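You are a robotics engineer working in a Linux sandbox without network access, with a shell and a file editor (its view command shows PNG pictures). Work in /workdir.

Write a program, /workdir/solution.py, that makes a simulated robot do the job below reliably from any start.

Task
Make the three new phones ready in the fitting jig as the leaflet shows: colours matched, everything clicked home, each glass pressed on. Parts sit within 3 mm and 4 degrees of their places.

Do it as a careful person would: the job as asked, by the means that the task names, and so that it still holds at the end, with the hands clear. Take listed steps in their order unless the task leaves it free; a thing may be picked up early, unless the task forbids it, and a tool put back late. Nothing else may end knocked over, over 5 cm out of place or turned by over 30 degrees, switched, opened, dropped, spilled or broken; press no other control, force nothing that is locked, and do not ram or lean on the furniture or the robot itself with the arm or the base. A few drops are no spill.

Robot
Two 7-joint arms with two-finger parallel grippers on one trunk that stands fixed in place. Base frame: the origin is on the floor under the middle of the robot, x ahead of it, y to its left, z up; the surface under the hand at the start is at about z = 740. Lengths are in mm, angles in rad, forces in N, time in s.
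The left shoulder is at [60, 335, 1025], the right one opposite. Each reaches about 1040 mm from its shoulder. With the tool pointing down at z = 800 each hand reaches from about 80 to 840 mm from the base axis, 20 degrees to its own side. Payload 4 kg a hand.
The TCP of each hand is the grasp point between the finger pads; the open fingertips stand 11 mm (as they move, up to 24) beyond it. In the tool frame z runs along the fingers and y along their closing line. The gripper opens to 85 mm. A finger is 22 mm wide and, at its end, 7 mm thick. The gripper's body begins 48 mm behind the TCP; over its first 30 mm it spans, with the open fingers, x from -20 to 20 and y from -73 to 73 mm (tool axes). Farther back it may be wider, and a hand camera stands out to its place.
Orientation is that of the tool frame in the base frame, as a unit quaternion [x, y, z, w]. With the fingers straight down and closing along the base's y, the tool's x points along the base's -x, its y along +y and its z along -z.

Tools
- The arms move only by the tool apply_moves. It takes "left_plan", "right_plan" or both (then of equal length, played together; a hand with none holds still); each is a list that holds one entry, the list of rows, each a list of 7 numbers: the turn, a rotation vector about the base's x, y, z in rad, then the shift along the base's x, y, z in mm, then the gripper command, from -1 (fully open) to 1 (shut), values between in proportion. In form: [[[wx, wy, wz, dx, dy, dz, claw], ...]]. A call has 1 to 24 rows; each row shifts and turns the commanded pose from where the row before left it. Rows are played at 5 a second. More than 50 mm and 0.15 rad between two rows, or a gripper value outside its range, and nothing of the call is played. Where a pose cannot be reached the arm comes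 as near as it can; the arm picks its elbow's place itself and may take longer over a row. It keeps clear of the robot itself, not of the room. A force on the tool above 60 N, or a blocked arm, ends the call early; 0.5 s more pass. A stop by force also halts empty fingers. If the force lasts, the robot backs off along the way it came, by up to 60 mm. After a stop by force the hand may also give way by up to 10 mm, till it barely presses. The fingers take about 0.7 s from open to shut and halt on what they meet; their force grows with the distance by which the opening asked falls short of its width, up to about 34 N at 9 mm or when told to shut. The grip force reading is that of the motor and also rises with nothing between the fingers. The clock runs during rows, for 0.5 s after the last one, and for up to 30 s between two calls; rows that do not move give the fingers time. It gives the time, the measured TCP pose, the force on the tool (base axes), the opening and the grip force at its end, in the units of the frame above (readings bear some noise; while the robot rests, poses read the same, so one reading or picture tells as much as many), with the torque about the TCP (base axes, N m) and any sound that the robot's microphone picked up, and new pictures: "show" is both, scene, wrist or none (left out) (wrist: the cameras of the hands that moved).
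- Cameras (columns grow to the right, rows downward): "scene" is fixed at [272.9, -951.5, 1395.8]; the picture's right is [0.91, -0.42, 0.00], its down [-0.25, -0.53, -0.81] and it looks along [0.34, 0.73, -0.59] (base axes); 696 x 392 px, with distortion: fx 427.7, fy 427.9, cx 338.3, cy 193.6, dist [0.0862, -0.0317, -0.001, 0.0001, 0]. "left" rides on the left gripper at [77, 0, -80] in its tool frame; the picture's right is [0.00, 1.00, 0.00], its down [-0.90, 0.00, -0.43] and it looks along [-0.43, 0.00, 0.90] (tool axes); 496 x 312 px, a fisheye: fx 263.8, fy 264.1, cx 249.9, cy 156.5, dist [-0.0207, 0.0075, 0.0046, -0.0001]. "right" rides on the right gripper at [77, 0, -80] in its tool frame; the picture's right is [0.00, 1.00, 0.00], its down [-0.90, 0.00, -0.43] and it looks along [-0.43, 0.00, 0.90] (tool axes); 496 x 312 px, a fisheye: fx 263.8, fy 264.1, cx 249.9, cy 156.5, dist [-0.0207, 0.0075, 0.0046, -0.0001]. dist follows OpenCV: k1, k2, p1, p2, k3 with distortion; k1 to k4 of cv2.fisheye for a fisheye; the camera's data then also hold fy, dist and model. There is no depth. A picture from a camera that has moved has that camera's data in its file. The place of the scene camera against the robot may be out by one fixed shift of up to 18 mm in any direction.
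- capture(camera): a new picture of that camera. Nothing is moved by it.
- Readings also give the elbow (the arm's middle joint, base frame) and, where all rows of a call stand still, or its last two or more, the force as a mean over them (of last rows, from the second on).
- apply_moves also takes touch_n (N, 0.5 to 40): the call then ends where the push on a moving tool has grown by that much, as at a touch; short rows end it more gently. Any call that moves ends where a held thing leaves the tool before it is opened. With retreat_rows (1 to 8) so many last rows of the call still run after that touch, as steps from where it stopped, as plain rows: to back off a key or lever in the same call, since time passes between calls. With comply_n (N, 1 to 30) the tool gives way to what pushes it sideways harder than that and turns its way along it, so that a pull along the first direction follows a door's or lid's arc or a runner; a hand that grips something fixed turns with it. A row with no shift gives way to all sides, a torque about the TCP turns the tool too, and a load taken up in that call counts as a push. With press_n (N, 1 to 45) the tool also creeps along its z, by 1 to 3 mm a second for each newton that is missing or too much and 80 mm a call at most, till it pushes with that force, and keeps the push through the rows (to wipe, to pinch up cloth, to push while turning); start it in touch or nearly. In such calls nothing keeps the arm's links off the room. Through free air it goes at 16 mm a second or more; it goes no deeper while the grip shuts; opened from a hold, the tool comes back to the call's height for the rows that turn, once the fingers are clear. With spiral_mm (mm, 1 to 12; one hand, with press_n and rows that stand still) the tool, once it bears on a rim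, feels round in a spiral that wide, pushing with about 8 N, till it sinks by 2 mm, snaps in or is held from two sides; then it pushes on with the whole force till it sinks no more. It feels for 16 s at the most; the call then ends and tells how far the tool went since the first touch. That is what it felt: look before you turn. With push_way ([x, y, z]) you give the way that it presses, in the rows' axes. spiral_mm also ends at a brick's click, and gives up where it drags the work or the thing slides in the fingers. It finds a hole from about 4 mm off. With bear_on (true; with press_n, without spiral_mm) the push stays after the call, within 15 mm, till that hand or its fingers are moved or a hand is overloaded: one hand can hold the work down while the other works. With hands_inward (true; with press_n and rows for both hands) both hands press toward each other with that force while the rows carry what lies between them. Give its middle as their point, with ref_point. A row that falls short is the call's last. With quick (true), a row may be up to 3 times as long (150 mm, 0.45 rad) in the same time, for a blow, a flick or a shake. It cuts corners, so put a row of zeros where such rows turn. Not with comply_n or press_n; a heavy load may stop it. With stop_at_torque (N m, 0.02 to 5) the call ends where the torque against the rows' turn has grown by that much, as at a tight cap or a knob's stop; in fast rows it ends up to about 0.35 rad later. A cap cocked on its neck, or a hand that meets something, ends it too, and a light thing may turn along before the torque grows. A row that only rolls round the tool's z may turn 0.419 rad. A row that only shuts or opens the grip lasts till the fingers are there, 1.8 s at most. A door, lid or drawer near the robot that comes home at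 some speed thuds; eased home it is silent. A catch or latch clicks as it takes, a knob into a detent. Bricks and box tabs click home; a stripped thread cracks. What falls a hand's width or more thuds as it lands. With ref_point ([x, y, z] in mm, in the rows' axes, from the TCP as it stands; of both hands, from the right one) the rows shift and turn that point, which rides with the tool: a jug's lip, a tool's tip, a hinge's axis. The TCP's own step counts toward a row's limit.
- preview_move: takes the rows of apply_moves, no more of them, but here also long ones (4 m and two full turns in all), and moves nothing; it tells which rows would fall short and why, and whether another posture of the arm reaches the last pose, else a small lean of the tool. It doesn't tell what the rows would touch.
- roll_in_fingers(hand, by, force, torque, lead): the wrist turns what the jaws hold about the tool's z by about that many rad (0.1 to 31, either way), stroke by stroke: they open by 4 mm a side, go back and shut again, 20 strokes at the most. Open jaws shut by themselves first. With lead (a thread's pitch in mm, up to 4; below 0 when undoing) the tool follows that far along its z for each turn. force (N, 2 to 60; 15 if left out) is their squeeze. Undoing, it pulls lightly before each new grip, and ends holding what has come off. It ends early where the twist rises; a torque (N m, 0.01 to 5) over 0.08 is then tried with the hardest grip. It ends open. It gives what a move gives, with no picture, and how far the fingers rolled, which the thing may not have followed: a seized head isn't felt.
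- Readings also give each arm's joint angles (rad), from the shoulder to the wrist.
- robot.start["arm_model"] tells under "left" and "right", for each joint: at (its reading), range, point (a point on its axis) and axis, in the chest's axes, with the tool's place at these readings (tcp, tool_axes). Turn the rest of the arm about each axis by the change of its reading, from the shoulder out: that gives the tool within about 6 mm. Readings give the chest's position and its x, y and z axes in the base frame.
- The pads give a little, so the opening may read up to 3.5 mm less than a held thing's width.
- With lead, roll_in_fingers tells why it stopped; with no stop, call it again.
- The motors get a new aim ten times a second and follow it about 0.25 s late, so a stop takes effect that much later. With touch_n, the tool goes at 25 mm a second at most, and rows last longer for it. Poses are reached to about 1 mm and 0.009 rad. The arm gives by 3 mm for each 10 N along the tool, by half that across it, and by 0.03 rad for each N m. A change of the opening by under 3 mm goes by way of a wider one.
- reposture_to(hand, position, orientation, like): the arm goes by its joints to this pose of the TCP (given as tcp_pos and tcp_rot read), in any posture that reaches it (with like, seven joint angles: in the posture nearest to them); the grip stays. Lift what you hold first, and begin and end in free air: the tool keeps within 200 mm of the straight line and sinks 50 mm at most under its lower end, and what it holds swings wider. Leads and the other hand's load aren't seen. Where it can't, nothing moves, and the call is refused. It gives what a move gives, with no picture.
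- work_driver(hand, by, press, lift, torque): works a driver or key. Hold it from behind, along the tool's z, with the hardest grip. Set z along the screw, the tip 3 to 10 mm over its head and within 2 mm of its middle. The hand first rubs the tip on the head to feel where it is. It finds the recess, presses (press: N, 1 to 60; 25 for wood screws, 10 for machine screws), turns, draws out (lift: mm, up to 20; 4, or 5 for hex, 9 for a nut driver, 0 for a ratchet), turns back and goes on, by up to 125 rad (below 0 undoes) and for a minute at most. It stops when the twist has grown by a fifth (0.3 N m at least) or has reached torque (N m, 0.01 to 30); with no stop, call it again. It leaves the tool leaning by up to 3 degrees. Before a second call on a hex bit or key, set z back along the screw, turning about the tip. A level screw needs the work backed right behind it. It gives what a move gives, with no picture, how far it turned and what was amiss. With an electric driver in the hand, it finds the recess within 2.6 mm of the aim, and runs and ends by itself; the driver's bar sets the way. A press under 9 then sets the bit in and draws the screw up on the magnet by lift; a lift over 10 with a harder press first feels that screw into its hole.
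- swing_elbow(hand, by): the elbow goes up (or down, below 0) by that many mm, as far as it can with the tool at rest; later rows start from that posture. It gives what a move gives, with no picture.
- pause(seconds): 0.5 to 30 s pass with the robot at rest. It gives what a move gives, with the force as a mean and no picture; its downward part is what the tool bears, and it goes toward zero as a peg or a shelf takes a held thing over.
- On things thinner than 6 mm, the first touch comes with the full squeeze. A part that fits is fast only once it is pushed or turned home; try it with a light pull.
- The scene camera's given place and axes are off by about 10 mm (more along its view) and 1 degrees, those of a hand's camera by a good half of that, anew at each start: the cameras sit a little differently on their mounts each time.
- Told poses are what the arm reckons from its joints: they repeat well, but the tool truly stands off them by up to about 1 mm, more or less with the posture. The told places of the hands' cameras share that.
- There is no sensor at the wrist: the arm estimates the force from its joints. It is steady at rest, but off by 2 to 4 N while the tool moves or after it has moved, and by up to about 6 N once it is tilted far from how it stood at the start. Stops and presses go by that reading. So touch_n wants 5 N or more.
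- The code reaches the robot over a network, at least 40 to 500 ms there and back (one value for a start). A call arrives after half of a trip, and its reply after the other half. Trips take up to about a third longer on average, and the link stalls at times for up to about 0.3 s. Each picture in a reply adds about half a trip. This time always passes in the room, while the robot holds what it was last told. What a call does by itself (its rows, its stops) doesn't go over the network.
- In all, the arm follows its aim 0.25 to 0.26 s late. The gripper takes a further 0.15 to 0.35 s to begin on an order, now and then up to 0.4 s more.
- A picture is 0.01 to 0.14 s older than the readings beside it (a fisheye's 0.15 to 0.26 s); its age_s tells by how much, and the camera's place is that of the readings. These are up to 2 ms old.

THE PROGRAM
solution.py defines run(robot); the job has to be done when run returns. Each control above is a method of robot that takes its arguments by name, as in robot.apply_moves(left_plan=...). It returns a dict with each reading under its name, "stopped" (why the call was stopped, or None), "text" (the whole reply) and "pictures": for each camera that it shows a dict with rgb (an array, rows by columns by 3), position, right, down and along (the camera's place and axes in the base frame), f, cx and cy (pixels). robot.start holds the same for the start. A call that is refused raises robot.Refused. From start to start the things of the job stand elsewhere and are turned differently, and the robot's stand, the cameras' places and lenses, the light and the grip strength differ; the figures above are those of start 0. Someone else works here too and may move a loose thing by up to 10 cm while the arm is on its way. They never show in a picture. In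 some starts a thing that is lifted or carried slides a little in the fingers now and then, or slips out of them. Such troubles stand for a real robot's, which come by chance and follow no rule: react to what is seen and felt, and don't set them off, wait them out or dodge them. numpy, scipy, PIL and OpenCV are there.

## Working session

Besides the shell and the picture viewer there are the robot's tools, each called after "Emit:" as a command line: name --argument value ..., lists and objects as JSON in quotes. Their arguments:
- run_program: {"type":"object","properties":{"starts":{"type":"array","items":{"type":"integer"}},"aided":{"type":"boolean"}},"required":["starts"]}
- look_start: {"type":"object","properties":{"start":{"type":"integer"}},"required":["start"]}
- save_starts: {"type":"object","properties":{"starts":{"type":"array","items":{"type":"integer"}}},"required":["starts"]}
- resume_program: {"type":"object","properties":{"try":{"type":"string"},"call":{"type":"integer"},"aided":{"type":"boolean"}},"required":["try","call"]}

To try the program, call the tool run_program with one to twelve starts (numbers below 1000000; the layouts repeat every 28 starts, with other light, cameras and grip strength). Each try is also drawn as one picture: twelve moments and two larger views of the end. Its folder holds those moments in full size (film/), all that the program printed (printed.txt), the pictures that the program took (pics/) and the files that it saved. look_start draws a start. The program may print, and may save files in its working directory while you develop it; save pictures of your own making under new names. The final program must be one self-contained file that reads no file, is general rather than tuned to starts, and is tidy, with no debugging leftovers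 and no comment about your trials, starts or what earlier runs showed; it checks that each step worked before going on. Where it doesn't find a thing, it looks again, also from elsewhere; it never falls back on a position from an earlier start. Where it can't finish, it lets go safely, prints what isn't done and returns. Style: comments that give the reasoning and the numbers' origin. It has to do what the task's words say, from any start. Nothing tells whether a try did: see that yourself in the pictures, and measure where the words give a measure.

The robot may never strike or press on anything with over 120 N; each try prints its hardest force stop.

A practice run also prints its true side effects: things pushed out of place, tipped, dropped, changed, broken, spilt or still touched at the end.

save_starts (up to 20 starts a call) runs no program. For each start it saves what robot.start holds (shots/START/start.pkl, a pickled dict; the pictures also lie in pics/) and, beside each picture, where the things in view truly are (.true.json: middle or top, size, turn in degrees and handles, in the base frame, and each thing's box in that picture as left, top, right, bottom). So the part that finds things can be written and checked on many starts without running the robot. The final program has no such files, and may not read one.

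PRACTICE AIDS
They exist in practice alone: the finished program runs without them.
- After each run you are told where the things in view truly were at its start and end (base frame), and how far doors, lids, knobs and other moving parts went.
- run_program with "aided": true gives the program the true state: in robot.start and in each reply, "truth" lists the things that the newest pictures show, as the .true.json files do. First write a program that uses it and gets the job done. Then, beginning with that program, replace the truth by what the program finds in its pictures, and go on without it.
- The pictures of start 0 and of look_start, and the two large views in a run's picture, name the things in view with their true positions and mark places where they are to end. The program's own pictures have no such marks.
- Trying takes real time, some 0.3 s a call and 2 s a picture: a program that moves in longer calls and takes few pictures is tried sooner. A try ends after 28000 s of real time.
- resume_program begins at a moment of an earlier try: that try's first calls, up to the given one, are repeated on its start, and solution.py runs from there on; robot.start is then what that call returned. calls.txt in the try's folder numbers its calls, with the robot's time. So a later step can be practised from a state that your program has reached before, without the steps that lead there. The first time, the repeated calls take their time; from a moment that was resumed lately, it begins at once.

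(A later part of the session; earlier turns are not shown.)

```bash
cd /workdir && cat src/i_straps.py
```

```text
# ---------------------------------------------------------------- the straps
# The straps lie anywhere, also in the cases and on the jig, and their buttons may be tipped
# over. So each button is first stood in the strap holder behind its bay, strap away from the
# jig. That clears the way, and leaves a short move to the eyelet for the leaflet's last step.

BUTTON_WIDTH = 2 * BUTTON_RADIUS
BUTTON_SLACKS = (14.0, 7.0)            # how much wider the fingers come down: as a rule, and at least
BITE = 3.5                             # the grip's middle: this far from an end, and inside the tips
CORD_ROOT = np.array([(x, y, -3.0) for x in (8, 12) for y in (-3.5, 3.5)])
# A hole takes a pin from about 1 mm off. The pads centre a button across them, not along them.
HOPS = [(0, 0), (-1.8, 0), (1.8, 0), (0, 1.8), (0, -1.8), (-3.4, 0), (3.4, 0),
        *product((-1.8, 1.8), repeat=2), (-5, 0), (5, 0), *product((-3.4, 3.4), (-1.8, 1.8))]
BESIDE = 150.0                         # from hand to hand when both work; a gripper's body is 146 wide
PROPPED = 0.75                         # let go at this tilt, a button settles on its pin and its rim, at 0.9
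LYING = 1.2                            # beyond this tilt it is on its side
STRAP_ASIDE = 0.9                      # within this of straight ahead, a strap misses the jig and the next hole


def button_grips(button):
    """All ways to grip a button by its top or, at a cost, its foot: the tool's poses in its frame, and the costs."""
    level = np.cross(button.R[:, 2], Z) @ button.R     # the closing line that is level is among them
    spins = np.arctan2(-level[0], level[1]) + np.arange(24) * np.pi / 12
    pitches, along_pads = np.arange(-14, 15) * 0.13, (-8.5, -6.5, -4, 0, 4, 6.5, 8.5)
    foot, spin, pitch, along = np.array(list(product((0, 1), spins, pitches, along_pads))).T
    axes = turn(spin[:, None] * Z) @ turn((pitch + np.pi * foot)[:, None] * Y) @ DOWN
    tip, middles = tip_reach(BUTTON_WIDTH), ((BUTTON_HALF - BITE) * (1 - 2 * foot))[:, None] * Z
    grips = Pose(middles - axes[..., 0] * along[:, None] - axes[..., 2] * (tip - BITE), axes)
    roots = CORD_ROOT
    if LYING < button.tilt < np.pi - LYING:            # on its side it rolls, so the cord may be anywhere round it
        roots = np.concatenate([CORD_ROOT @ turn(Z * k * np.pi / 4) for k in range(8)])
    x, y, z = ((roots - grips.p[:, None]) @ axes).transpose(2, 0, 1)
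    on_cord = np.minimum(np.minimum(FINGER_HALF + 3 - abs(x), tip + 3 - z), abs(y) - 5).max(1).clip(0)
    return grips, 0.5 * on_cord ** 2 + 0.5 * (along / 6.5) ** 2 + 2 * foot


def cord_in_way(strap, tools, opening):
    """The cost of the cord that the fingers would come down on, taken to be as high as its root.

    Each of its points stands for 3 mm of it. The fingers push a short stretch aside; a long one stops them.
    """
    distance = flat_distance(strap.cord, strap.pose.p)
    cord = strap.cord[(distance > BUTTON_RADIUS + 2) & (distance < 40)] * [1, 1, 0]
    cord = cord + max(strap.pose.place(CORD_ROOT[:2])[:, 2].mean(), TABLE + 3) * Z
    x, y, z = ((cord - tools.p[:, None]) @ tools.R).transpose(2, 0, 1)
    count = ((abs(x) < FINGER_HALF) & (abs(abs(y) - opening / 2 - 3) < 4) & (z < tip_reach(opening) + 1)).sum(1)
    return np.where(count > 5, np.inf, 0.3 * count ** 2)


def stances(headings, tilts):
    """A button's axes for all these ways of its strap and of leaning; with heading and lean."""
    leans = [tilt * heading(k * np.pi / 4) for tilt in tilts for k in range(8 if tilt else 1)]
    way, lean = map(np.array, zip(*product(headings, leans)))
    return turn(lean) @ turn(way[:, None] * Z), way, np.linalg.norm(lean, axis=1)


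def pinned(mouth, axes, tilt):
    """Poses of a button with its pin in a hole; leaning, its rim keeps it a little higher."""
    return Pose(mouth + (BUTTON_RADIUS * np.sin(tilt) - 4)[:, None] * Z + (BUTTON_HALF + 4) * axes[..., 2], axes)


def in_holder(room, hand, colour):
    """Poses for a button in the holder, and their costs. A pin 0.14 askew still slides in."""
    axes, way, tilt = stances(wrap(np.arange(24) * np.pi / 12), (0, 0.14))
    # With its strap the wrong way it takes a second go to turn it.
    cost = np.where(abs(way) < STRAP_ASIDE - 0.2, (way / 0.6) ** 2, 6) + (tilt / 0.14) ** 2
    return pinned(room.hole(hand, colour), axes, tilt), cost


def in_eyelet(room, hand, colour):
    """The same for its case's eyelet; the strap must not come to lie on the phone."""
    axes, way, tilt = stances(np.arange(-5, 6) * np.pi / 12, (0, 0.06, 0.14))
    return pinned(room.eyelet(hand, colour) + Z, axes, tilt), (way / 0.6) ** 2 + (tilt / 0.08) ** 2


def on_table(spot):
    """The same for the table: propped on its pin and its rim if may be, with the strap leaving it level.

    The next grip then leans with the button, best to the side or away from the robot. Off its
    head a button topples below 2.35.
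    """
    axes, way, tilt = stances(wrap(np.arange(24) * np.pi / 12), (PROPPED, 1.25, np.pi / 2, 1.8, 2.05))
    height = BUTTON_HALF * abs(np.cos(tilt)) + np.maximum(PIN * np.cos(tilt) + PIN_RADIUS * np.sin(tilt),
                                                          BUTTON_RADIUS * np.sin(tilt))
    cost = 4 * abs(axes[:, 2, 0]) + 2 * np.maximum(-axes[:, 0, 2], 0) + 20 * (tilt > LYING) + 10 * ramp(tilt, 1.6, 2.1)
    return Pose(spot + height[:, None] * Z, axes), cost


def burden(hand, tools, buttons, most):
    """The cost of the tool's lean and the arm's strain; endless if the fingers would reach under the button."""
    up = tools.R[..., 2, :]
    lean = np.arccos(np.clip(-up[..., 2], -1, 1))
    tips = tools.p[..., 2] + up[..., 2] * tip_reach(BUTTON_WIDTH) - abs(up[..., :2]) @ [FINGER_HALF, BUTTON_WIDTH]
    fine = (lean < most) & (tips > buttons.p[..., 2] - BUTTON_HALF - 2)
    return np.where(fine, (lean / 0.4) ** 2, np.inf) + hand.strain(tools)


def hindrance(hand, tool, opening, boxes, width=BUTTON_WIDTH):
    """The cost of what stands round the hand."""
    cost = crowding(tool.place(hand_sweep(opening, width)), boxes)
    return cost if cost < np.inf and hand.leaflet_gap(tool, opening) > 5 else np.inf


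def cheapest_goal(hand, grips, costs, goals, opening, boxes, bound=np.inf):
    """The best pair of a grip and a goal, if it costs less than `bound`: cost, the grip's index, goal."""
    poses, goal_cost = goals
    ends = poses[None] @ grips[:, None]
    total = costs[:, None] + goal_cost + burden(hand, ends, poses, 0.95)
    best = (bound, None, None)
    for k, g in zip(*np.unravel_index(np.argsort(total, axis=None)[:800], total.shape)):
        if total[k, g] >= best[0]:
            break
        cost = total[k, g] + hindrance(hand, ends[k, g], opening, boxes)
        if cost < best[0]:
            best = (cost, k, poses[g])
    return best


def snag(room, strap):
    """Where along the leaflet's foot a cord may run in under it, or None.

    A button 97 or more from the foot, as in the holder, is too far off for its cord to do that.
    """
    x, y, _ = room.hand.leaflet.local(strap.cord).T
    caught = (x > -15) & (abs(y) < LEAFLET_HALF)
    near = strap.pose is None or room.hand.leaflet.local(strap.pose.p)[0] > -97
    return float(np.median(y[caught])) if near and caught.any() else None


def takers(room, strap):
    """The hands that may take a strap. At a snag, the other one needs room on the leaflet beside it."""
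    y = snag(room, strap)
    return [hand for hand in room.hands if y is None or BESIDE - hand.sign * y < LEAFLET_HALF - 15]


def plan_button(room, colour, goals_for):
    """The best Hold for taking a button to one of goals_for(hand), and that goal; or None."""
    strap = room.straps[colour]
    boxes = room.obstacles(but=strap)
    grips, grip_cost = button_grips(strap.pose)
    tools = strap.pose @ grips
    best, plan = np.inf, None
    for (tight, slack), hand in product(enumerate(BUTTON_SLACKS), takers(room, strap)):
        opening, goals = BUTTON_WIDTH + slack, goals_for(hand)
        costs = (grip_cost + burden(hand, tools, strap.pose, 0.65) + cord_in_way(strap, tools, opening)
                 + 1.5 * tight + 0.5 * (hand is not room.hand))
        for k in np.flatnonzero(costs < best):
            costs[k] += hindrance(hand, tools[k], opening, boxes)
        for some in np.array_split(np.argsort(costs), 100):    # the cheap grips first, a hundred at a time
            if costs[some[0]] < best:
                best, k, goal = cheapest_goal(hand, grips[some], costs[some], goals, opening, boxes, best)
                if goal is not None:
                    plan = Hold(hand, tools[some[k]], grips[some[k]], strap, BUTTON_WIDTH, opening), goal
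    return plan


def button_hints(room, colour):
    """Places to look for a button, from the likeliest to a new survey of the table."""
    strap = room.straps[colour]
    if strap.pose is not None:
        yield strap.pose.p
        hand = room.hand
        hand.travel(hand.view_pose(strap.pose.p, 270, 0.35), CARRY)
        yield from (thickest for thickest, _ in room.strap_patches(hand.look(), colour, strap.pose.p, (170, 170))[:2])
        room.look_round()
    patches = [thickest for thickest, _ in room.strap_patches(room.survey, colour, *FIELD)]
    # In or on the case of its own colour, a strap hardly shows in the survey.
    cases = [thing.pose.p for thing in room.loose if thing.part.feature == colour]
    yield from patches[:1] + cases + patches[1:4]
    room.look_round()
    yield from (thickest for thickest, _ in room.strap_patches(room.survey, colour, *FIELD)[:3])


def views_round(hand, point):
    """Three close pictures, far enough apart to tell height and lean."""
    hand.set_opening(OPEN)
    views = []
    for back, aside in ((0.35, 0.45), (0.35, -0.45), (0.05, 0.0)):
        hand.travel(hand.view_pose(np.array([*point[:2], TABLE + 12]), 145, back, aside), 800 if views else CARRY)
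        views.append(hand.look())
    return views


def locate_button(room, colour):
    """Find a strap's button and its cord in close pictures."""
    strap = room.straps[colour]
    for near in button_hints(room, colour):
        for _ in range(2):
            views = views_round(room.hand_near(near), near)
            avoid = [room.eyelet(room.hand, colour) - 5 * Z]
            for case in [thing for thing in room.loose if thing.part.feature == colour]:
                if flat_distance(case.pose.p, near) < 130:
                    find_again(room, case, views[2])
                avoid += [way.place(Case.EYELET - 2 * Z) for way in (case.pose, case.pose.reversed())]
            pose, score = find_button(views, colour, near, 75, avoid)
            if score < 0.3:
                break
            if flat_distance(pose.p, near) < 40:
                strap.pose = pose
                patches = room.strap_patches(Survey(views), colour, pose.p, (100, 100))
                strap.cord = np.concatenate([pose.p[None], *(points for _, points in patches[:2])])
                return
            near = pose.p              # at the pictures' edge: look at it squarely
    for _, strap.cord in room.strap_patches(room.survey, colour, *FIELD)[:1]:
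        pull_by_cord(room, strap)
    raise Setback(f"the {strap.name} was not found")


def steady_leaflet(hand, y):
    """Set the shut fingers on the leaflet's face, low down, and leave them bearing on it."""
    spot = hand.leaflet.place([30 * LEAFLET_LEAN - 7, y, 30])
    outward = heading(hand.bearing(spot))

    def tool(lean):
        axes = tool_axes(hand.bearing(spot) + np.pi, lean * np.cross(outward, Z))    # camera on the upper side
        return Pose(spot - tip_reach(0) * axes[:, 2], axes)

    goal = min(map(tool, (0.75, 0.65, 0.55, 0.85)), key=hand.strain)
    hand.set_opening(0.0)
    hand.travel(goal.shifted(20 * Z - 40 * goal.R[:, 2]), 900.0)
    hand.move(goal.raised(20), 15.0)
    hand.descend(goal.raised(-20), touch=5, step=2.0)
    # Nearly straight down, so that it stands the firmer without being pushed away.
    hand.play([REST] * 8, press_n=20.0, push_way=[0.2, 0.0, -0.98], bear_on=True)


def lift_strap(room, hold):
    """Lift a gripped strap just clear.

    A cord under the leaflet jams there and would drag it along. So the other hand steadies the
    leaflet while the cord is drawn out, which takes up to 8 N.
    """
    hand, y = hold.hand, snag(room, hold.thing)
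    hand.load, hold.thing.missed = hold, 0
    hand.lift(14 if y is None else 8)
    if hand.force[2] < -18:            # held fast, those 8 mm alone would make 27 N
        let_go(hold)
        raise Setback(f"the fingers had caught something fixed with the {hold.thing.colour} strap")
    if y is None:
        return
    helper = room.other(hand)
    try:
        steady_leaflet(helper, y + BESIDE * helper.sign)
        hand.move(hand.aim.raised(22), 4.0)
        gap = -hand.leaflet.local(hand.aim.place(tip_reach(0) * Z))[0]
        hand.move(hand.aim.shifted(min(gap - 112, 0) * heading(hand.leaflet.yaw)), 3.0)
    finally:
        helper.lift(60)
        helper.park()


def release_button(room, hold):
    """Let go with the fingers as wide as there is room for; its springy cord, pressing on a
    pad, would lever the button out of its hole as they rise."""
    hand, boxes = hold.hand, room.obstacles(but=hold.thing)
    hold.opening = max([wide for wide in (44.0, 56.0) if hindrance(hand, hand.pose, wide, boxes) < np.inf],
                       default=hold.opening)
    let_go(hold)


def take_button(room, hold):
    """Grip a button and lift it just clear."""
    hand, strap = room.use(hold.hand), hold.thing
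    strap.missed += 1
    hand.set_opening(hold.opening)
    hand.travel(hold.tool.raised(18), CARRY)
    # A last look from just above shows whether it has been moved.
    scorer = ButtonView(hand.look(), strap.colour)
    score = polish_button([scorer], strap.pose.p, strap.pose.R[:, 2])[0]
    if scorer.blob(strap.pose.p[None])[0][0] and score < 0.2:
        raise Setback(f"the {strap.name} has moved")
    hand.move(hold.tool.raised(14))
    if hand.descend(hold.tool, touch=6, step=2.0) > 2.5:
        raise Setback(f"the fingers met something over the {strap.name}")
    hand.set_opening(0.0)
    if not hold.firm:
        raise Setback(f"the fingers missed the {strap.name}")
    lift_strap(room, hold)


def carry_button(hold, goal, drape=0.0):
    """High enough for the 75 mm strap to hang free; then down beyond the goal and back to it, so
    that the strap is drawn out behind the button, or turned from there by `drape`, and not under its pin."""
    hand, tool = hold.hand, goal @ hold.grip
    beyond = tool.shifted(45 * heading(goal.yaw + drape) + 30 * Z)
    hand.travel(hand.leaning_out(beyond), TABLE + 150)
    hand.move(tool.raised(20), 12.0)


def find_hole(room, hold, goal, hops):
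    """Lower the pin into its hole.

    Where it lands on the rim, 6 too high, it hops on to the next spot; rubbing round for the
    hole would drag the light holder along. As the button may have slid down in the fingers,
    a spot that is well lower than the others counts too.
    """
    hand, tool = hold.hand, goal @ hold.grip
    heights = {}

    def touch_down(hop):
        spot = tool.shifted(turn(Z * hand.yaw) @ [*hop, 0])
        if heights:
            hand.lift(8)
        hand.home_in(spot.raised(hand.aim.p[2] - spot.p[2] if heights else 14))
        heights[hop] = hand.descend(spot.raised(-2), touch=5, step=1.0) - 2
        if not hold.firm:
            raise Setback(f"the {hold.thing.name} has slipped out")

    for hop in hops:
        touch_down(hop)
        lowest = min(heights, key=heights.get)
        if room.clicked:
            return
        if heights[lowest] < max(3, np.median(list(heights.values())) - 4):
            if lowest != hop:
                touch_down(lowest)
            return
    raise Setback(f"the pin of the {hold.thing.name} found no hole")


def spare_spot(room, strap):
    """A bare place for a strap on the table before its bay."""
    return room.free_spot(room.hole(room.hand, strap.colour) * [0, 1, 1] + 440 * X, 50, 50, but=strap)


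def lay_button_aside(room, hold, goal=None, drape=0.0):
    """Lay the held button on the table; without a goal, in the best way that its grip allows."""
    hand, strap = hold.hand, hold.thing
    if goal is None:
        spot, boxes = spare_spot(room, strap), room.obstacles(but=strap)
        goal = cheapest_goal(hand, hold.grip[None], np.zeros(1), on_table(spot), hold.opening, boxes)[2]
        goal = goal or Pose(spot + 13 * Z, hand.aim.R @ hold.grip.R.T)
    carry_button(hold, goal, drape)
    hand.descend((goal @ hold.grip).raised(-1), touch=5)
    let_go(hold)
    strap.cord = strap.pose.p + np.arange(0, 80, 10)[:, None] * heading(goal.yaw + drape)


def plan_cord(room, strap):
    """The best Hold across a strap's cord, with none of it under the fingers; or None.

    Held well away from its button, the cord hangs straight and the button comes to lie anew.
    """
    boxes, hands, opening = np.array(room.obstacles(but=strap)), takers(room, strap), 26.0
    best, hold = np.inf, None
    for point, yaw, pitch in product(strap.cord[::2], np.arange(12) * np.pi / 6, (0, -0.25, 0.25)):
        spot = Pose.level(*point[:2], boxes[gaps(point[None] * [1, 1, 0], boxes) < 0, 5].max() + 2, yaw)
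        axes = tool_axes(0, -pitch * Y)                # pitched, the fingers' lower corner does the gripping
        grip = Pose(np.array([24 * pitch, 0, FINGER_HALF * abs(pitch)]) - tip_reach(0) * axes[:, 2], axes)
        x, y, _ = abs(spot.local(strap.cord)).T
        cost = (((x < 16) & (abs(y - 17) < 8)).sum() - min(((x < 8) & (y < 4)).sum(), 8)
                + 20 * abs(pitch) + 0.2 * (spot.p[2] - TABLE))
        if strap.pose is not None:
            cost += 10 * ramp(flat_distance(point, strap.pose.p), 35, 10)
        for hand in hands if cost < best else ():
            total = (cost + hand.strain(spot @ grip) + (hand is not room.hand)
                     + hindrance(hand, spot.raised(1) @ grip, opening, boxes, 0.0))
            if total < best:
                best, hold = total, Hold(hand, spot @ grip, grip, strap, 4.0, opening)
    return hold


def pull_by_cord(room, strap):
    """Lift a strap by its cord and lay it on the open table, as its button is hemmed in or hidden."""
    middle = strap.cord.mean(0)
    hand = room.hand_near(middle)
    hand.set_opening(OPEN)
    hand.travel(hand.view_pose(middle, 190, 0.17), CARRY)
    patches = room.strap_patches(hand.look(), strap.colour, middle, (90, 90))
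    strap.cord = patches[0][1] if patches else strap.cord
    hold = plan_cord(room, strap) if patches else None
    if hold is None:
        raise Setback(f"the {strap.colour} strap cannot be gripped where it lies")
    hand = room.use(hold.hand)
    hand.set_opening(hold.opening)
    hand.travel(hold.tool.raised(20), CARRY)
    hand.descend(hold.tool.raised(-12), touch=5)
    hand.move(hand.pose.raised(1))
    hold.width = hand.set_opening(0.0)                 # one strand, two, or the button itself
    if hold.width < 1:
        raise Setback(f"the fingers missed the {strap.colour} strap")
    lift_strap(room, hold)
    lay_button_aside(room, hold, Pose(spare_spot(room, strap) + 8 * Z, hand.aim.R @ hold.grip.R.T))


def is_parked(room, colour):
    """Whether a button stands in its hole with its strap clear of the jig's bays and eyelets."""
    strap = room.straps[colour]
    return (flat_distance(strap.pose.place(-11 * Z), room.hole(room.hand, colour)) < 8 and strap.pose.tilt < 0.4
            and abs(strap.pose.yaw) < STRAP_ASIDE + 0.5
            and (room.hand.jig.local(strap.cord)[:, 0] < 82).sum() < 4)


def hole_is_free(room, colour):
    hole = room.hole(room.hand, colour)
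    return all(flat_distance(strap.cord, hole).min() > 18 for strap in room.straps.values() if strap.colour != colour)


def park_strap(room, colour):
    """Stand a button in the holder, by way of the table if one grip won't do.

    A twisted cord pulls a propped button over again, so each time it is draped another way.
    While another strap covers its hole it waits on the table, and False says to come back.
    One that will not stand is left there, out of the way.
    """
    strap, drapes = room.straps[colour], cycle((0, np.pi, np.pi / 2, np.pi, -np.pi / 2))
    for moves_left in reversed(range(2 if room.late else 8)):
        locate_button(room, colour)
        if is_parked(room, colour) and not strap.awkward:
            return True
        free = hole_is_free(room, colour)
        hopeful = free and moves_left and strap.pose.tilt < LYING and not strap.awkward
        plan = plan_button(room, colour, lambda hand: in_holder(room, hand, colour)) if hopeful else None
        if plan:
            take_button(room, plan[0])
            carry_button(*plan)
            find_hole(room, *plan, HOPS)
            release_button(room, plan[0])
            continue
        spot = spare_spot(room, strap)
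        plan = None if strap.awkward else plan_button(room, colour, lambda hand: on_table(spot))
        if plan is None:
            pull_by_cord(room, strap)
        else:
            take_button(room, plan[0])
            lay_button_aside(room, *plan, next(drapes) if strap.pose.tilt > LYING else 0.0)
        if not free:
            return False
    return True


def is_pinned(room, colour):
    """Whether a button stands in its case's eyelet."""
    pose, eyelet = room.straps[colour].pose, room.eyelet(room.hand, colour)
    return flat_distance(pose.place(-11 * Z), eyelet) < 3.5 and pose.p[2] < eyelet[2] + BUTTON_HALF + 5


def push_button(room, colour):
    push_on(room, lambda hand: room.eyelet(hand, colour) + [4, 0, 2 * BUTTON_HALF + 1], 0.0, 15.0)


def pin_strap(room, colour):
    """One try at pinning a strap's button into its case's eyelet."""
    strap = room.straps[colour]
    locate_button(room, colour)
    hopeful = strap.pose.tilt < LYING and not strap.awkward
    plan = plan_button(room, colour, lambda hand: in_eyelet(room, hand, colour)) if hopeful else None
    if plan is None:
        park_strap(room, colour)
        raise Setback(f"the {strap.name} had to be set upright first")
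    hold, goal = plan
    take_button(room, hold)
    if flat_distance(strap.pose.p, goal.p) > 90 or strap.pose.tilt > 0.4:
        carry_button(hold, goal)
    else:
        hold.hand.travel((goal @ hold.grip).raised(20), (goal @ hold.grip).p[2] + 20)
    find_hole(room, hold, goal, HOPS[:7])              # farther out it would land beside the eyelet
    if not room.clicked:
        hold.hand.press(13.0)                          # it snaps at about 5 N
    release_button(room, hold)
    locate_button(room, colour)
    if is_pinned(room, colour) and not room.clicked:   # it went in askew, and now stands straight
        push_button(room, colour)
    if not room.clicked:
        raise Setback(f"the {strap.name} did not click home")
    strap.pinned = True
```

```bash
cd /workdir && cat src/j_job.py src/g_room.py
```

```text
# ---------------------------------------------------------------- the job

def recover(room):
    """After a setback: rise, lay down what is still held, and note where it is."""
    hand = room.hand
    hold = hand.load
    if hold is None:
        if hand.opening < 60:
            hand.set_opening(min(max(hand.width, hand.opening) + 8, OPEN))
        hand.lift(30)
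    elif not hold.firm:
        let_go(hold)
        pose = hold.thing.pose
        hold.thing.pose = Pose.level(*pose.p[:2], TABLE, pose.yaw)
    else:
        hand.lift(20)
        (put_aside if isinstance(hold.thing, Loose) else lay_button_aside)(room, hold)


def set_down(room):
    """The last resort: lower what is still held where it is, and let go."""
    hand = room.hand
    if hand.load is not None:
        hand.resync()
        hand.descend(hand.aim.raised(TABLE - hand.aim.p[2]), step=4.0)
        let_go(hand.load)


def persist(room, tries, step, *arguments):
    """Try a step till it works. Gives its result, or None when it is given up."""
    setbacks = (Setback, room.hand.robot.Refused)
    for attempt in range(tries):
        if attempt and room.late:
            break
        try:
            return step(room, *arguments) is not False
        except setbacks as why:
            print(f"Setback: {why}.")
        for remedy in (recover, recover, set_down):
            try:
                remedy(room)
                break
            except setbacks as why:
                print(f"Setback while letting go: {why}.")
    return None


def clear_straps(room):
    """Stand all buttons in the holder: first those whose hole is free, and of those the nearest."""
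    def rank(colour):
        way = flat_distance(room.straps[colour].cord, room.hole(room.hand, colour)).min()
        return not hole_is_free(room, colour), way

    waiting = list(COLOURS)
    for _ in range(8):
        if waiting:
            colour = min(waiting, key=rank)
            if persist(room, 8, park_strap, colour) is not False:
                waiting.remove(colour)


def mend_joints(room, colour):
    """While something that was heard to come off is still off, press that bay's joints home again."""
    strap = room.straps[colour]
    for part, along in product([part for part in room.seated[colour] if part.snaps][-1:], (0, -35, 35)):
        if room.joint_lost:
            push_part(room, part, colour, along)
    if room.joint_lost and strap.pinned:
        locate_button(room, colour)
        if is_pinned(room, colour):
            push_button(room, colour)
        else:
            strap.pinned = False


def review_glass(room, colour):
    """See that a glass still lies inside its bumper; if two pictures deny it, it counts as loose again."""
    hand = room.hand_near(room.bay(room.hand, colour, Glass).p)
    thing = Loose(Glass(), room.bay(hand, colour, Glass))
    hand.set_opening(OPEN)
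    for height, back in ((150, 0.45), (170, 0.2)):
        hand.travel(hand.view_pose(room.bay(hand, colour, Glass).p, height, back), CARRY)
        view = hand.look()
        if misfit(thing, inside_bumper(room, view, colour), view) < 3:
            return
    room.seated[colour].pop()
    room.loose.append(thing)


def assemble(room):
    """Those of the leaflet's steps that are not done yet, in their order, each for all three bays."""
    for level, colour in product(range(4), COLOURS):
        if len(room.seated[colour]) == level:
            room.begin_step()
            persist(room, 8, fit_part, parts_for(colour)[level], colour)
            persist(room, 2, mend_joints, colour)
    for colour in COLOURS:
        if room.seated[colour] and not room.straps[colour].pinned:
            room.begin_step()
            persist(room, 10, pin_strap, colour)


def faults(room):
    """What is not done, as far as pictures and sounds have told."""
    found = [f"the {part.name} of the {colour} bay is not fitted"
             for colour in COLOURS for part in parts_for(colour)[len(room.seated[colour]):]]
    found += [f"the {strap.name} is not pinned" for strap in room.straps.values() if not strap.pinned]
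    return found + ["a part was heard to come off, and did not click home again"] * room.joint_lost


def run(robot):
    room = Room(robot)
    if persist(room, 3, Room.learn):
        clear_straps(room)
        for _ in range(2):             # the second round makes good what the review finds
            assemble(room)
            for colour in COLOURS:
                persist(room, 2, mend_joints, colour)
                if len(room.seated[colour]) == 4:
                    persist(room, 2, review_glass, colour)
            if not faults(room):
                break
    persist(room, 3, Room.withdraw)
    for fault in faults(room):
        print(f"Not done: {fault}.")
    if not faults(room):
        print("All three phones are ready.")


# ---------------------------------------------------------------- the room

FIELD = np.array([600.0, -50.0, TABLE]), (320, 660)    # what the hands can work on: middle, half sizes
# Where each hand's camera looks from 280 mm up; the pictures overlap by a part's length.
SURVEY = {"left": [(440, 430), (440, 200), (720, 430), (720, 200), (740, 0)],
          "right": [(440, -20), (440, -240), (440, -470), (720, -500), (720, -260)]}
PATIENCE = 2400.0                      # s; the job takes about 1000, and after this nothing is tried twice


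def gaps(points, boxes):
    """How near the points come to each box; below 0 inside it."""
    x, y, yaw, half_x, half_y, top = np.array(boxes).T
    dx, dy, cos, sin = points[:, :1] - x, points[:, 1:2] - y, np.cos(yaw), np.sin(yaw)
    return np.maximum(np.maximum(abs(dx * cos + dy * sin) - half_x, abs(dy * cos - dx * sin) - half_y),
                      points[:, 2:] - top).min(0)


def crowding(points, boxes, inside=np.inf):
    """A cost that begins 3 mm from an obstacle, and jumps by `inside` within one."""
    room = gaps(points, boxes)
    return float((np.maximum(1 - room / 3, 0) ** 2).sum()) + (inside if room.min() < 0 else 0)


def same_place(pose, share, other):
    """Whether a fit is that of the thing at another pose. Shifted along it, most edges still match."""
    x, y, _ = abs(other.local(pose.p))
    return abs(np.sin(pose.yaw - other.yaw)) < 0.15 and y < 8 and x < (8 if share > 0.8 else 70)


@dataclass(eq=False)
class Loose:
    """A flat part that is not home yet, where it was last seen or let go."""
    part: Part
    pose: Pose
    missed: int = 0                    # how many grips at it have failed

    def overlaps(self, other):
        outline = self.pose.place(rounded_outline(*self.part.size[:2], self.part.size[3], 6.0)[0])
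        return (rounded_distance(other.pose.local(outline), *other.part.size[:2], other.part.size[3]).min() < 0
                or flat_distance(self.pose.p, other.pose.p) < 20)


class Strap:
    """A strap as it was last seen: its button's pose, and points along its cord."""

    def __init__(self, colour):
        self.colour, self.name = colour, f"{colour} strap's button"
        self.pose, self.cord = None, np.zeros((1, 3))
        self.missed = 0                # how many grips at it have failed in a row
        self.pinned = False

    @property
    def awkward(self):
        """Whether the button had better be laid anew than be tried again as it lies."""
        return self.missed >= 2


class Room:
    """What is known about the table and the things on it."""

    def __init__(self, robot):
        self.ear = Ear()
        self.earlier = 0               # how many of the ear's sounds came before the present step
        self.hands = [Hand(robot, side, self.ear) for side in ("left", "right")]
        self.hand = self.hands[1]      # the one at work; the other one is parked
        self.bays, self.holder = {}, None
        self.survey, self.stands, self.loose = None, [], []
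        self.seated = {colour: [] for colour in COLOURS}
        self.straps = {colour: Strap(colour) for colour in COLOURS}
        self.rounds = 0                # how often the table has been surveyed anew
        self.blanks = []               # places that proved to hold no such thing: name, point

    @property
    def heard(self):
        """The last sound of the present step, or None."""
        return self.ear.sounds[-1] if len(self.ear.sounds) > self.earlier else None

    @property
    def clicked(self):
        return self.heard == "snap"

    @property
    def joint_lost(self):
        """Whether fewer joints hold, by the ear's count, than the finished steps have made."""
        return self.ear.joints < (sum(part.snaps for parts in self.seated.values() for part in parts)
                                  + sum(strap.pinned for strap in self.straps.values()))

    @property
    def late(self):
        return self.hand.reading["time"] > PATIENCE

    def begin_step(self):
        self.earlier = len(self.ear.sounds)

    def use(self, hand):
        self.other(hand).park()
        self.hand = hand
        return hand

    def other(self, hand):
        return self.hands[hand is self.hands[0]]

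    def hand_near(self, point):
        """The hand at work, unless the point lies well on the other one's side."""
        if self.hand.sign * point[1] < -60:
            self.use(self.other(self.hand))
        return self.hand

    def learn(self):
        """Calibrate both cameras, find the fixed things, and note where the loose ones lie."""
        close, wide = [], []
        for hand in self.hands:
            hand.untangle()
        for hand in self.hands[::-1]:
            close += calibrate(self.use(hand))
            wide += self.sweep(hand)
        self.survey = Survey(wide)
        self.bays, self.holder = read_labels(close), find_holder(close)
        leaflet = find_leaflet(close + wide, self.holder)
        for hand in self.hands:
            hand.leaflet = hand.jig @ leaflet
        # Bumpers before phones, as their stand, seen through them, is dark and has a phone's shape.
        for part in (*map(Case, COLOURS), Bumper(), Phone(), Glass()):
            self.search(part)
        self.note_straps()

    def sweep(self, hand, height=280.0, aside=0.0):
        hand.set_opening(OPEN)
        views = []
        for x, y in SURVEY[hand.side]:
            hand.travel(hand.view_pose(np.array([x, y, TABLE]), height, aside=aside), 900)
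            views.append(hand.look())
        return views

    def look_round(self):
        """Survey the table anew, each time from other places."""
        self.rounds += 1
        height, aside = 240 + 20 * (self.rounds % 3), 0.15 * (-1) ** self.rounds
        hands = self.hand, self.other(self.hand)
        self.survey = Survey([view for hand in hands for view in self.sweep(self.use(hand), height, aside)])

    def withdraw(self):
        for hand in self.hands:
            hand.park()

    # -- places, as a hand reckons them

    def bay(self, hand, colour, part):
        return hand.jig @ Pose.level(0, self.bays[colour], part.seat)

    def hole(self, hand, colour):
        """The hole in the strap holder behind that colour's bay."""
        return (hand.jig @ self.holder).place([0, HOLE_PITCH * np.sign(self.bays[colour]), 0])

    def eyelet(self, hand, colour):
        return self.bay(hand, colour, Case).place(Case.EYELET)

    def obstacles(self, but=None):
        """Boxes round all that is known, but for one loose part or strap."""
        jig = self.hand.jig
        boxes = [[0, 0, 0, 9999, 9999, TABLE], *self.stands, box(jig, 0, 0, *np.divide(JIG_SIZE, 2), 0),
                 box(jig @ self.holder, 0, 0, 12, 120, 0)]
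        for y, end, side in product(BAYS, (1, -1), (1, -1)):    # the bays' corner brackets
            boxes += [box(jig, 56 * end, y + 34.5 * side, 13, 2.5, 5), box(jig, 66.5 * end, y + 28 * side, 2.5, 9, 5)]
        for colour, parts in self.seated.items():
            boxes += [b for part in parts for b in part.boxes(self.bay(self.hand, colour, part))]
        boxes += [b for thing in self.loose if thing is not but for b in thing.part.boxes(thing.pose)]
        return boxes + [box(Pose.level(*strap.pose.p), 0, 0, 8, 8, 8)
                        for strap in self.straps.values() if strap is not but and strap.pose is not None]

    def free_spot(self, near, half_x, half_y, but=None):
        """A bare place of that size on the table before the jig, within both hands' reach."""
        boxes = self.obstacles(but)[1:]
        cords = np.concatenate([strap.cord for strap in self.straps.values() if strap is not but])
        area = level_grid([0, 0, 0], half_x, half_y, 10.0).reshape(-1, 3)
        spots = level_grid([420, 0, TABLE], 60, 240, 20.0).reshape(-1, 3)

        def merit(spot):
            on_cord = np.max(abs(cords - spot)[:, :2] - [half_x, half_y], axis=1).min()
            return min(gaps(spot + area - 20 * Z, boxes).min(), on_cord, 10) - 0.01 * flat_distance(spot, near)
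        return max(spots, key=merit)

    def spare_place(self, thing):
        """A pose on the table with room for a flat part and the fingers beside it."""
        return Pose.level(*self.free_spot(np.array([440, 0, TABLE]), 75, 50, but=thing))

    # -- finding things in the survey

    def is_blank(self, name, point):
        return any(name == other and flat_distance(point, place) < 30 for other, place in self.blanks)

    def in_bay(self, pose, share):
        """Whether a fit is that of a bay: a pad, or a part that is home."""
        return any(same_place(pose, share, self.hand.jig @ Pose.level(0, y, 0)) for y in BAYS)

    def is_other(self, thing, pose, share):
        """Whether a fit is that of another loose part, or of one of the same kind that is home."""
        others = [other.pose for other in self.loose if other is not thing]
        others += [self.bay(self.hand, colour, part) for colour, parts in self.seated.items()
                   for part in parts if part.name == thing.part.name]
        return any(same_place(pose, share, other) for other in others)

    def behind_leaflet(self, points):
        """The leaflet stands up, so in a chart of the table it covers a widening strip."""
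        q = self.hand.leaflet.local(points)
        return (q[..., 0] > 0) & (abs(q[..., 1]) < LEAFLET_HALF + 0.7 * q[..., 0])

    def search(self, part):
        """Note the likeliest parts of that kind in the survey, as many as are still wanted."""
        home = [other.name for parts in self.seated.values() for other in parts].count(part.name)
        count = (1 if isinstance(part, Case) else 3) - home
        self.loose = [thing for thing in self.loose if thing.part.name != part.name]
        found = [hit for height in {TABLE, TABLE + part.rest} for hit in part.spot(self.survey, *FIELD, height)]
        roughs = [rough for _, rough in sorted(found, key=lambda hit: -hit[0])
                  if not self.behind_leaflet(rough.p) and not self.is_blank(part.name, rough.p)]
        # From so high up the marks may not show. Most parts lie level, while false fits tend to lean.
        fits = [part.settle(rough, self.survey.view_of(rough.p), unmarked=0.75) for rough in roughs[:14]]
        things = []
        for pose, share in sorted(fits, key=lambda fit: -fit[1] * (1 if fit[0].tilt < 0.02 else 0.7)):
            thing = Loose(part, pose)
            if (len(things) < count and share > 0.3
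                    and not self.in_bay(pose, share) and not self.is_other(thing, pose, share)
                    and all(flat_distance(pose.p, other.pose.p) > 20 for other in things)):
                things.append(thing)
                self.loose.append(thing)
                if part.rest and abs(pose.p[2] - TABLE - part.rest) < 3 and pose.tilt < 0.05 and not self.rounds:
                    self.stands += part.stand(pose)

    def strap_patches(self, source, colour, centre, reach):
        """Patches of that colour, apart from its case and the print, the most strap-like first.

        Each comes as its thickest point, where the button should be, and all its points.
        """
        grid = level_grid([*centre[:2], TABLE + 10], *reach, 1.5)
        value, seen = source.chart(colour, grid)
        label = self.hand.jig.local(grid) - [-77, self.bays[colour], 0]
        mask = (value > 0.5) & seen & ~self.behind_leaflet(grid) & (rounded_distance(label, 14, 56, 1) > 2)
        cases = [thing.pose for thing in self.loose if thing.part.feature == colour]
        for case in cases + [self.bay(self.hand, colour, Case)] * bool(self.seated[colour]):
            mask &= rounded_distance(case.local(grid), 127, 62, 9) > 5
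            mask &= flat_distance(grid, case.place(Case.EYELET)) > 11
        mask = cv2.morphologyEx(mask.astype(np.uint8), cv2.MORPH_OPEN, np.ones((2, 2)))
        depth = cv2.distanceTransform(mask, cv2.DIST_L2, 3)
        count, labels = cv2.connectedComponents(cv2.dilate(mask, np.ones((7, 7))))
        patches = []
        for inside in ((labels == k) & (mask > 0) for k in range(1, count)):
            area = inside.sum() * 1.5 ** 2
            if 100 < area < 3000:      # a whole strap covers about 1000 square mm
                patches.append((abs(np.log(area / 1000)), grid[inside][depth[inside].argmax()], grid[inside][::5]))
        return [patch[1:] for patch in sorted(patches, key=lambda patch: patch[0])]

    def note_straps(self):
        """Note where the survey shows the straps."""
        for strap in self.straps.values():
            for _, points in self.strap_patches(self.survey, strap.colour, *FIELD)[:1]:
                strap.cord = points
```

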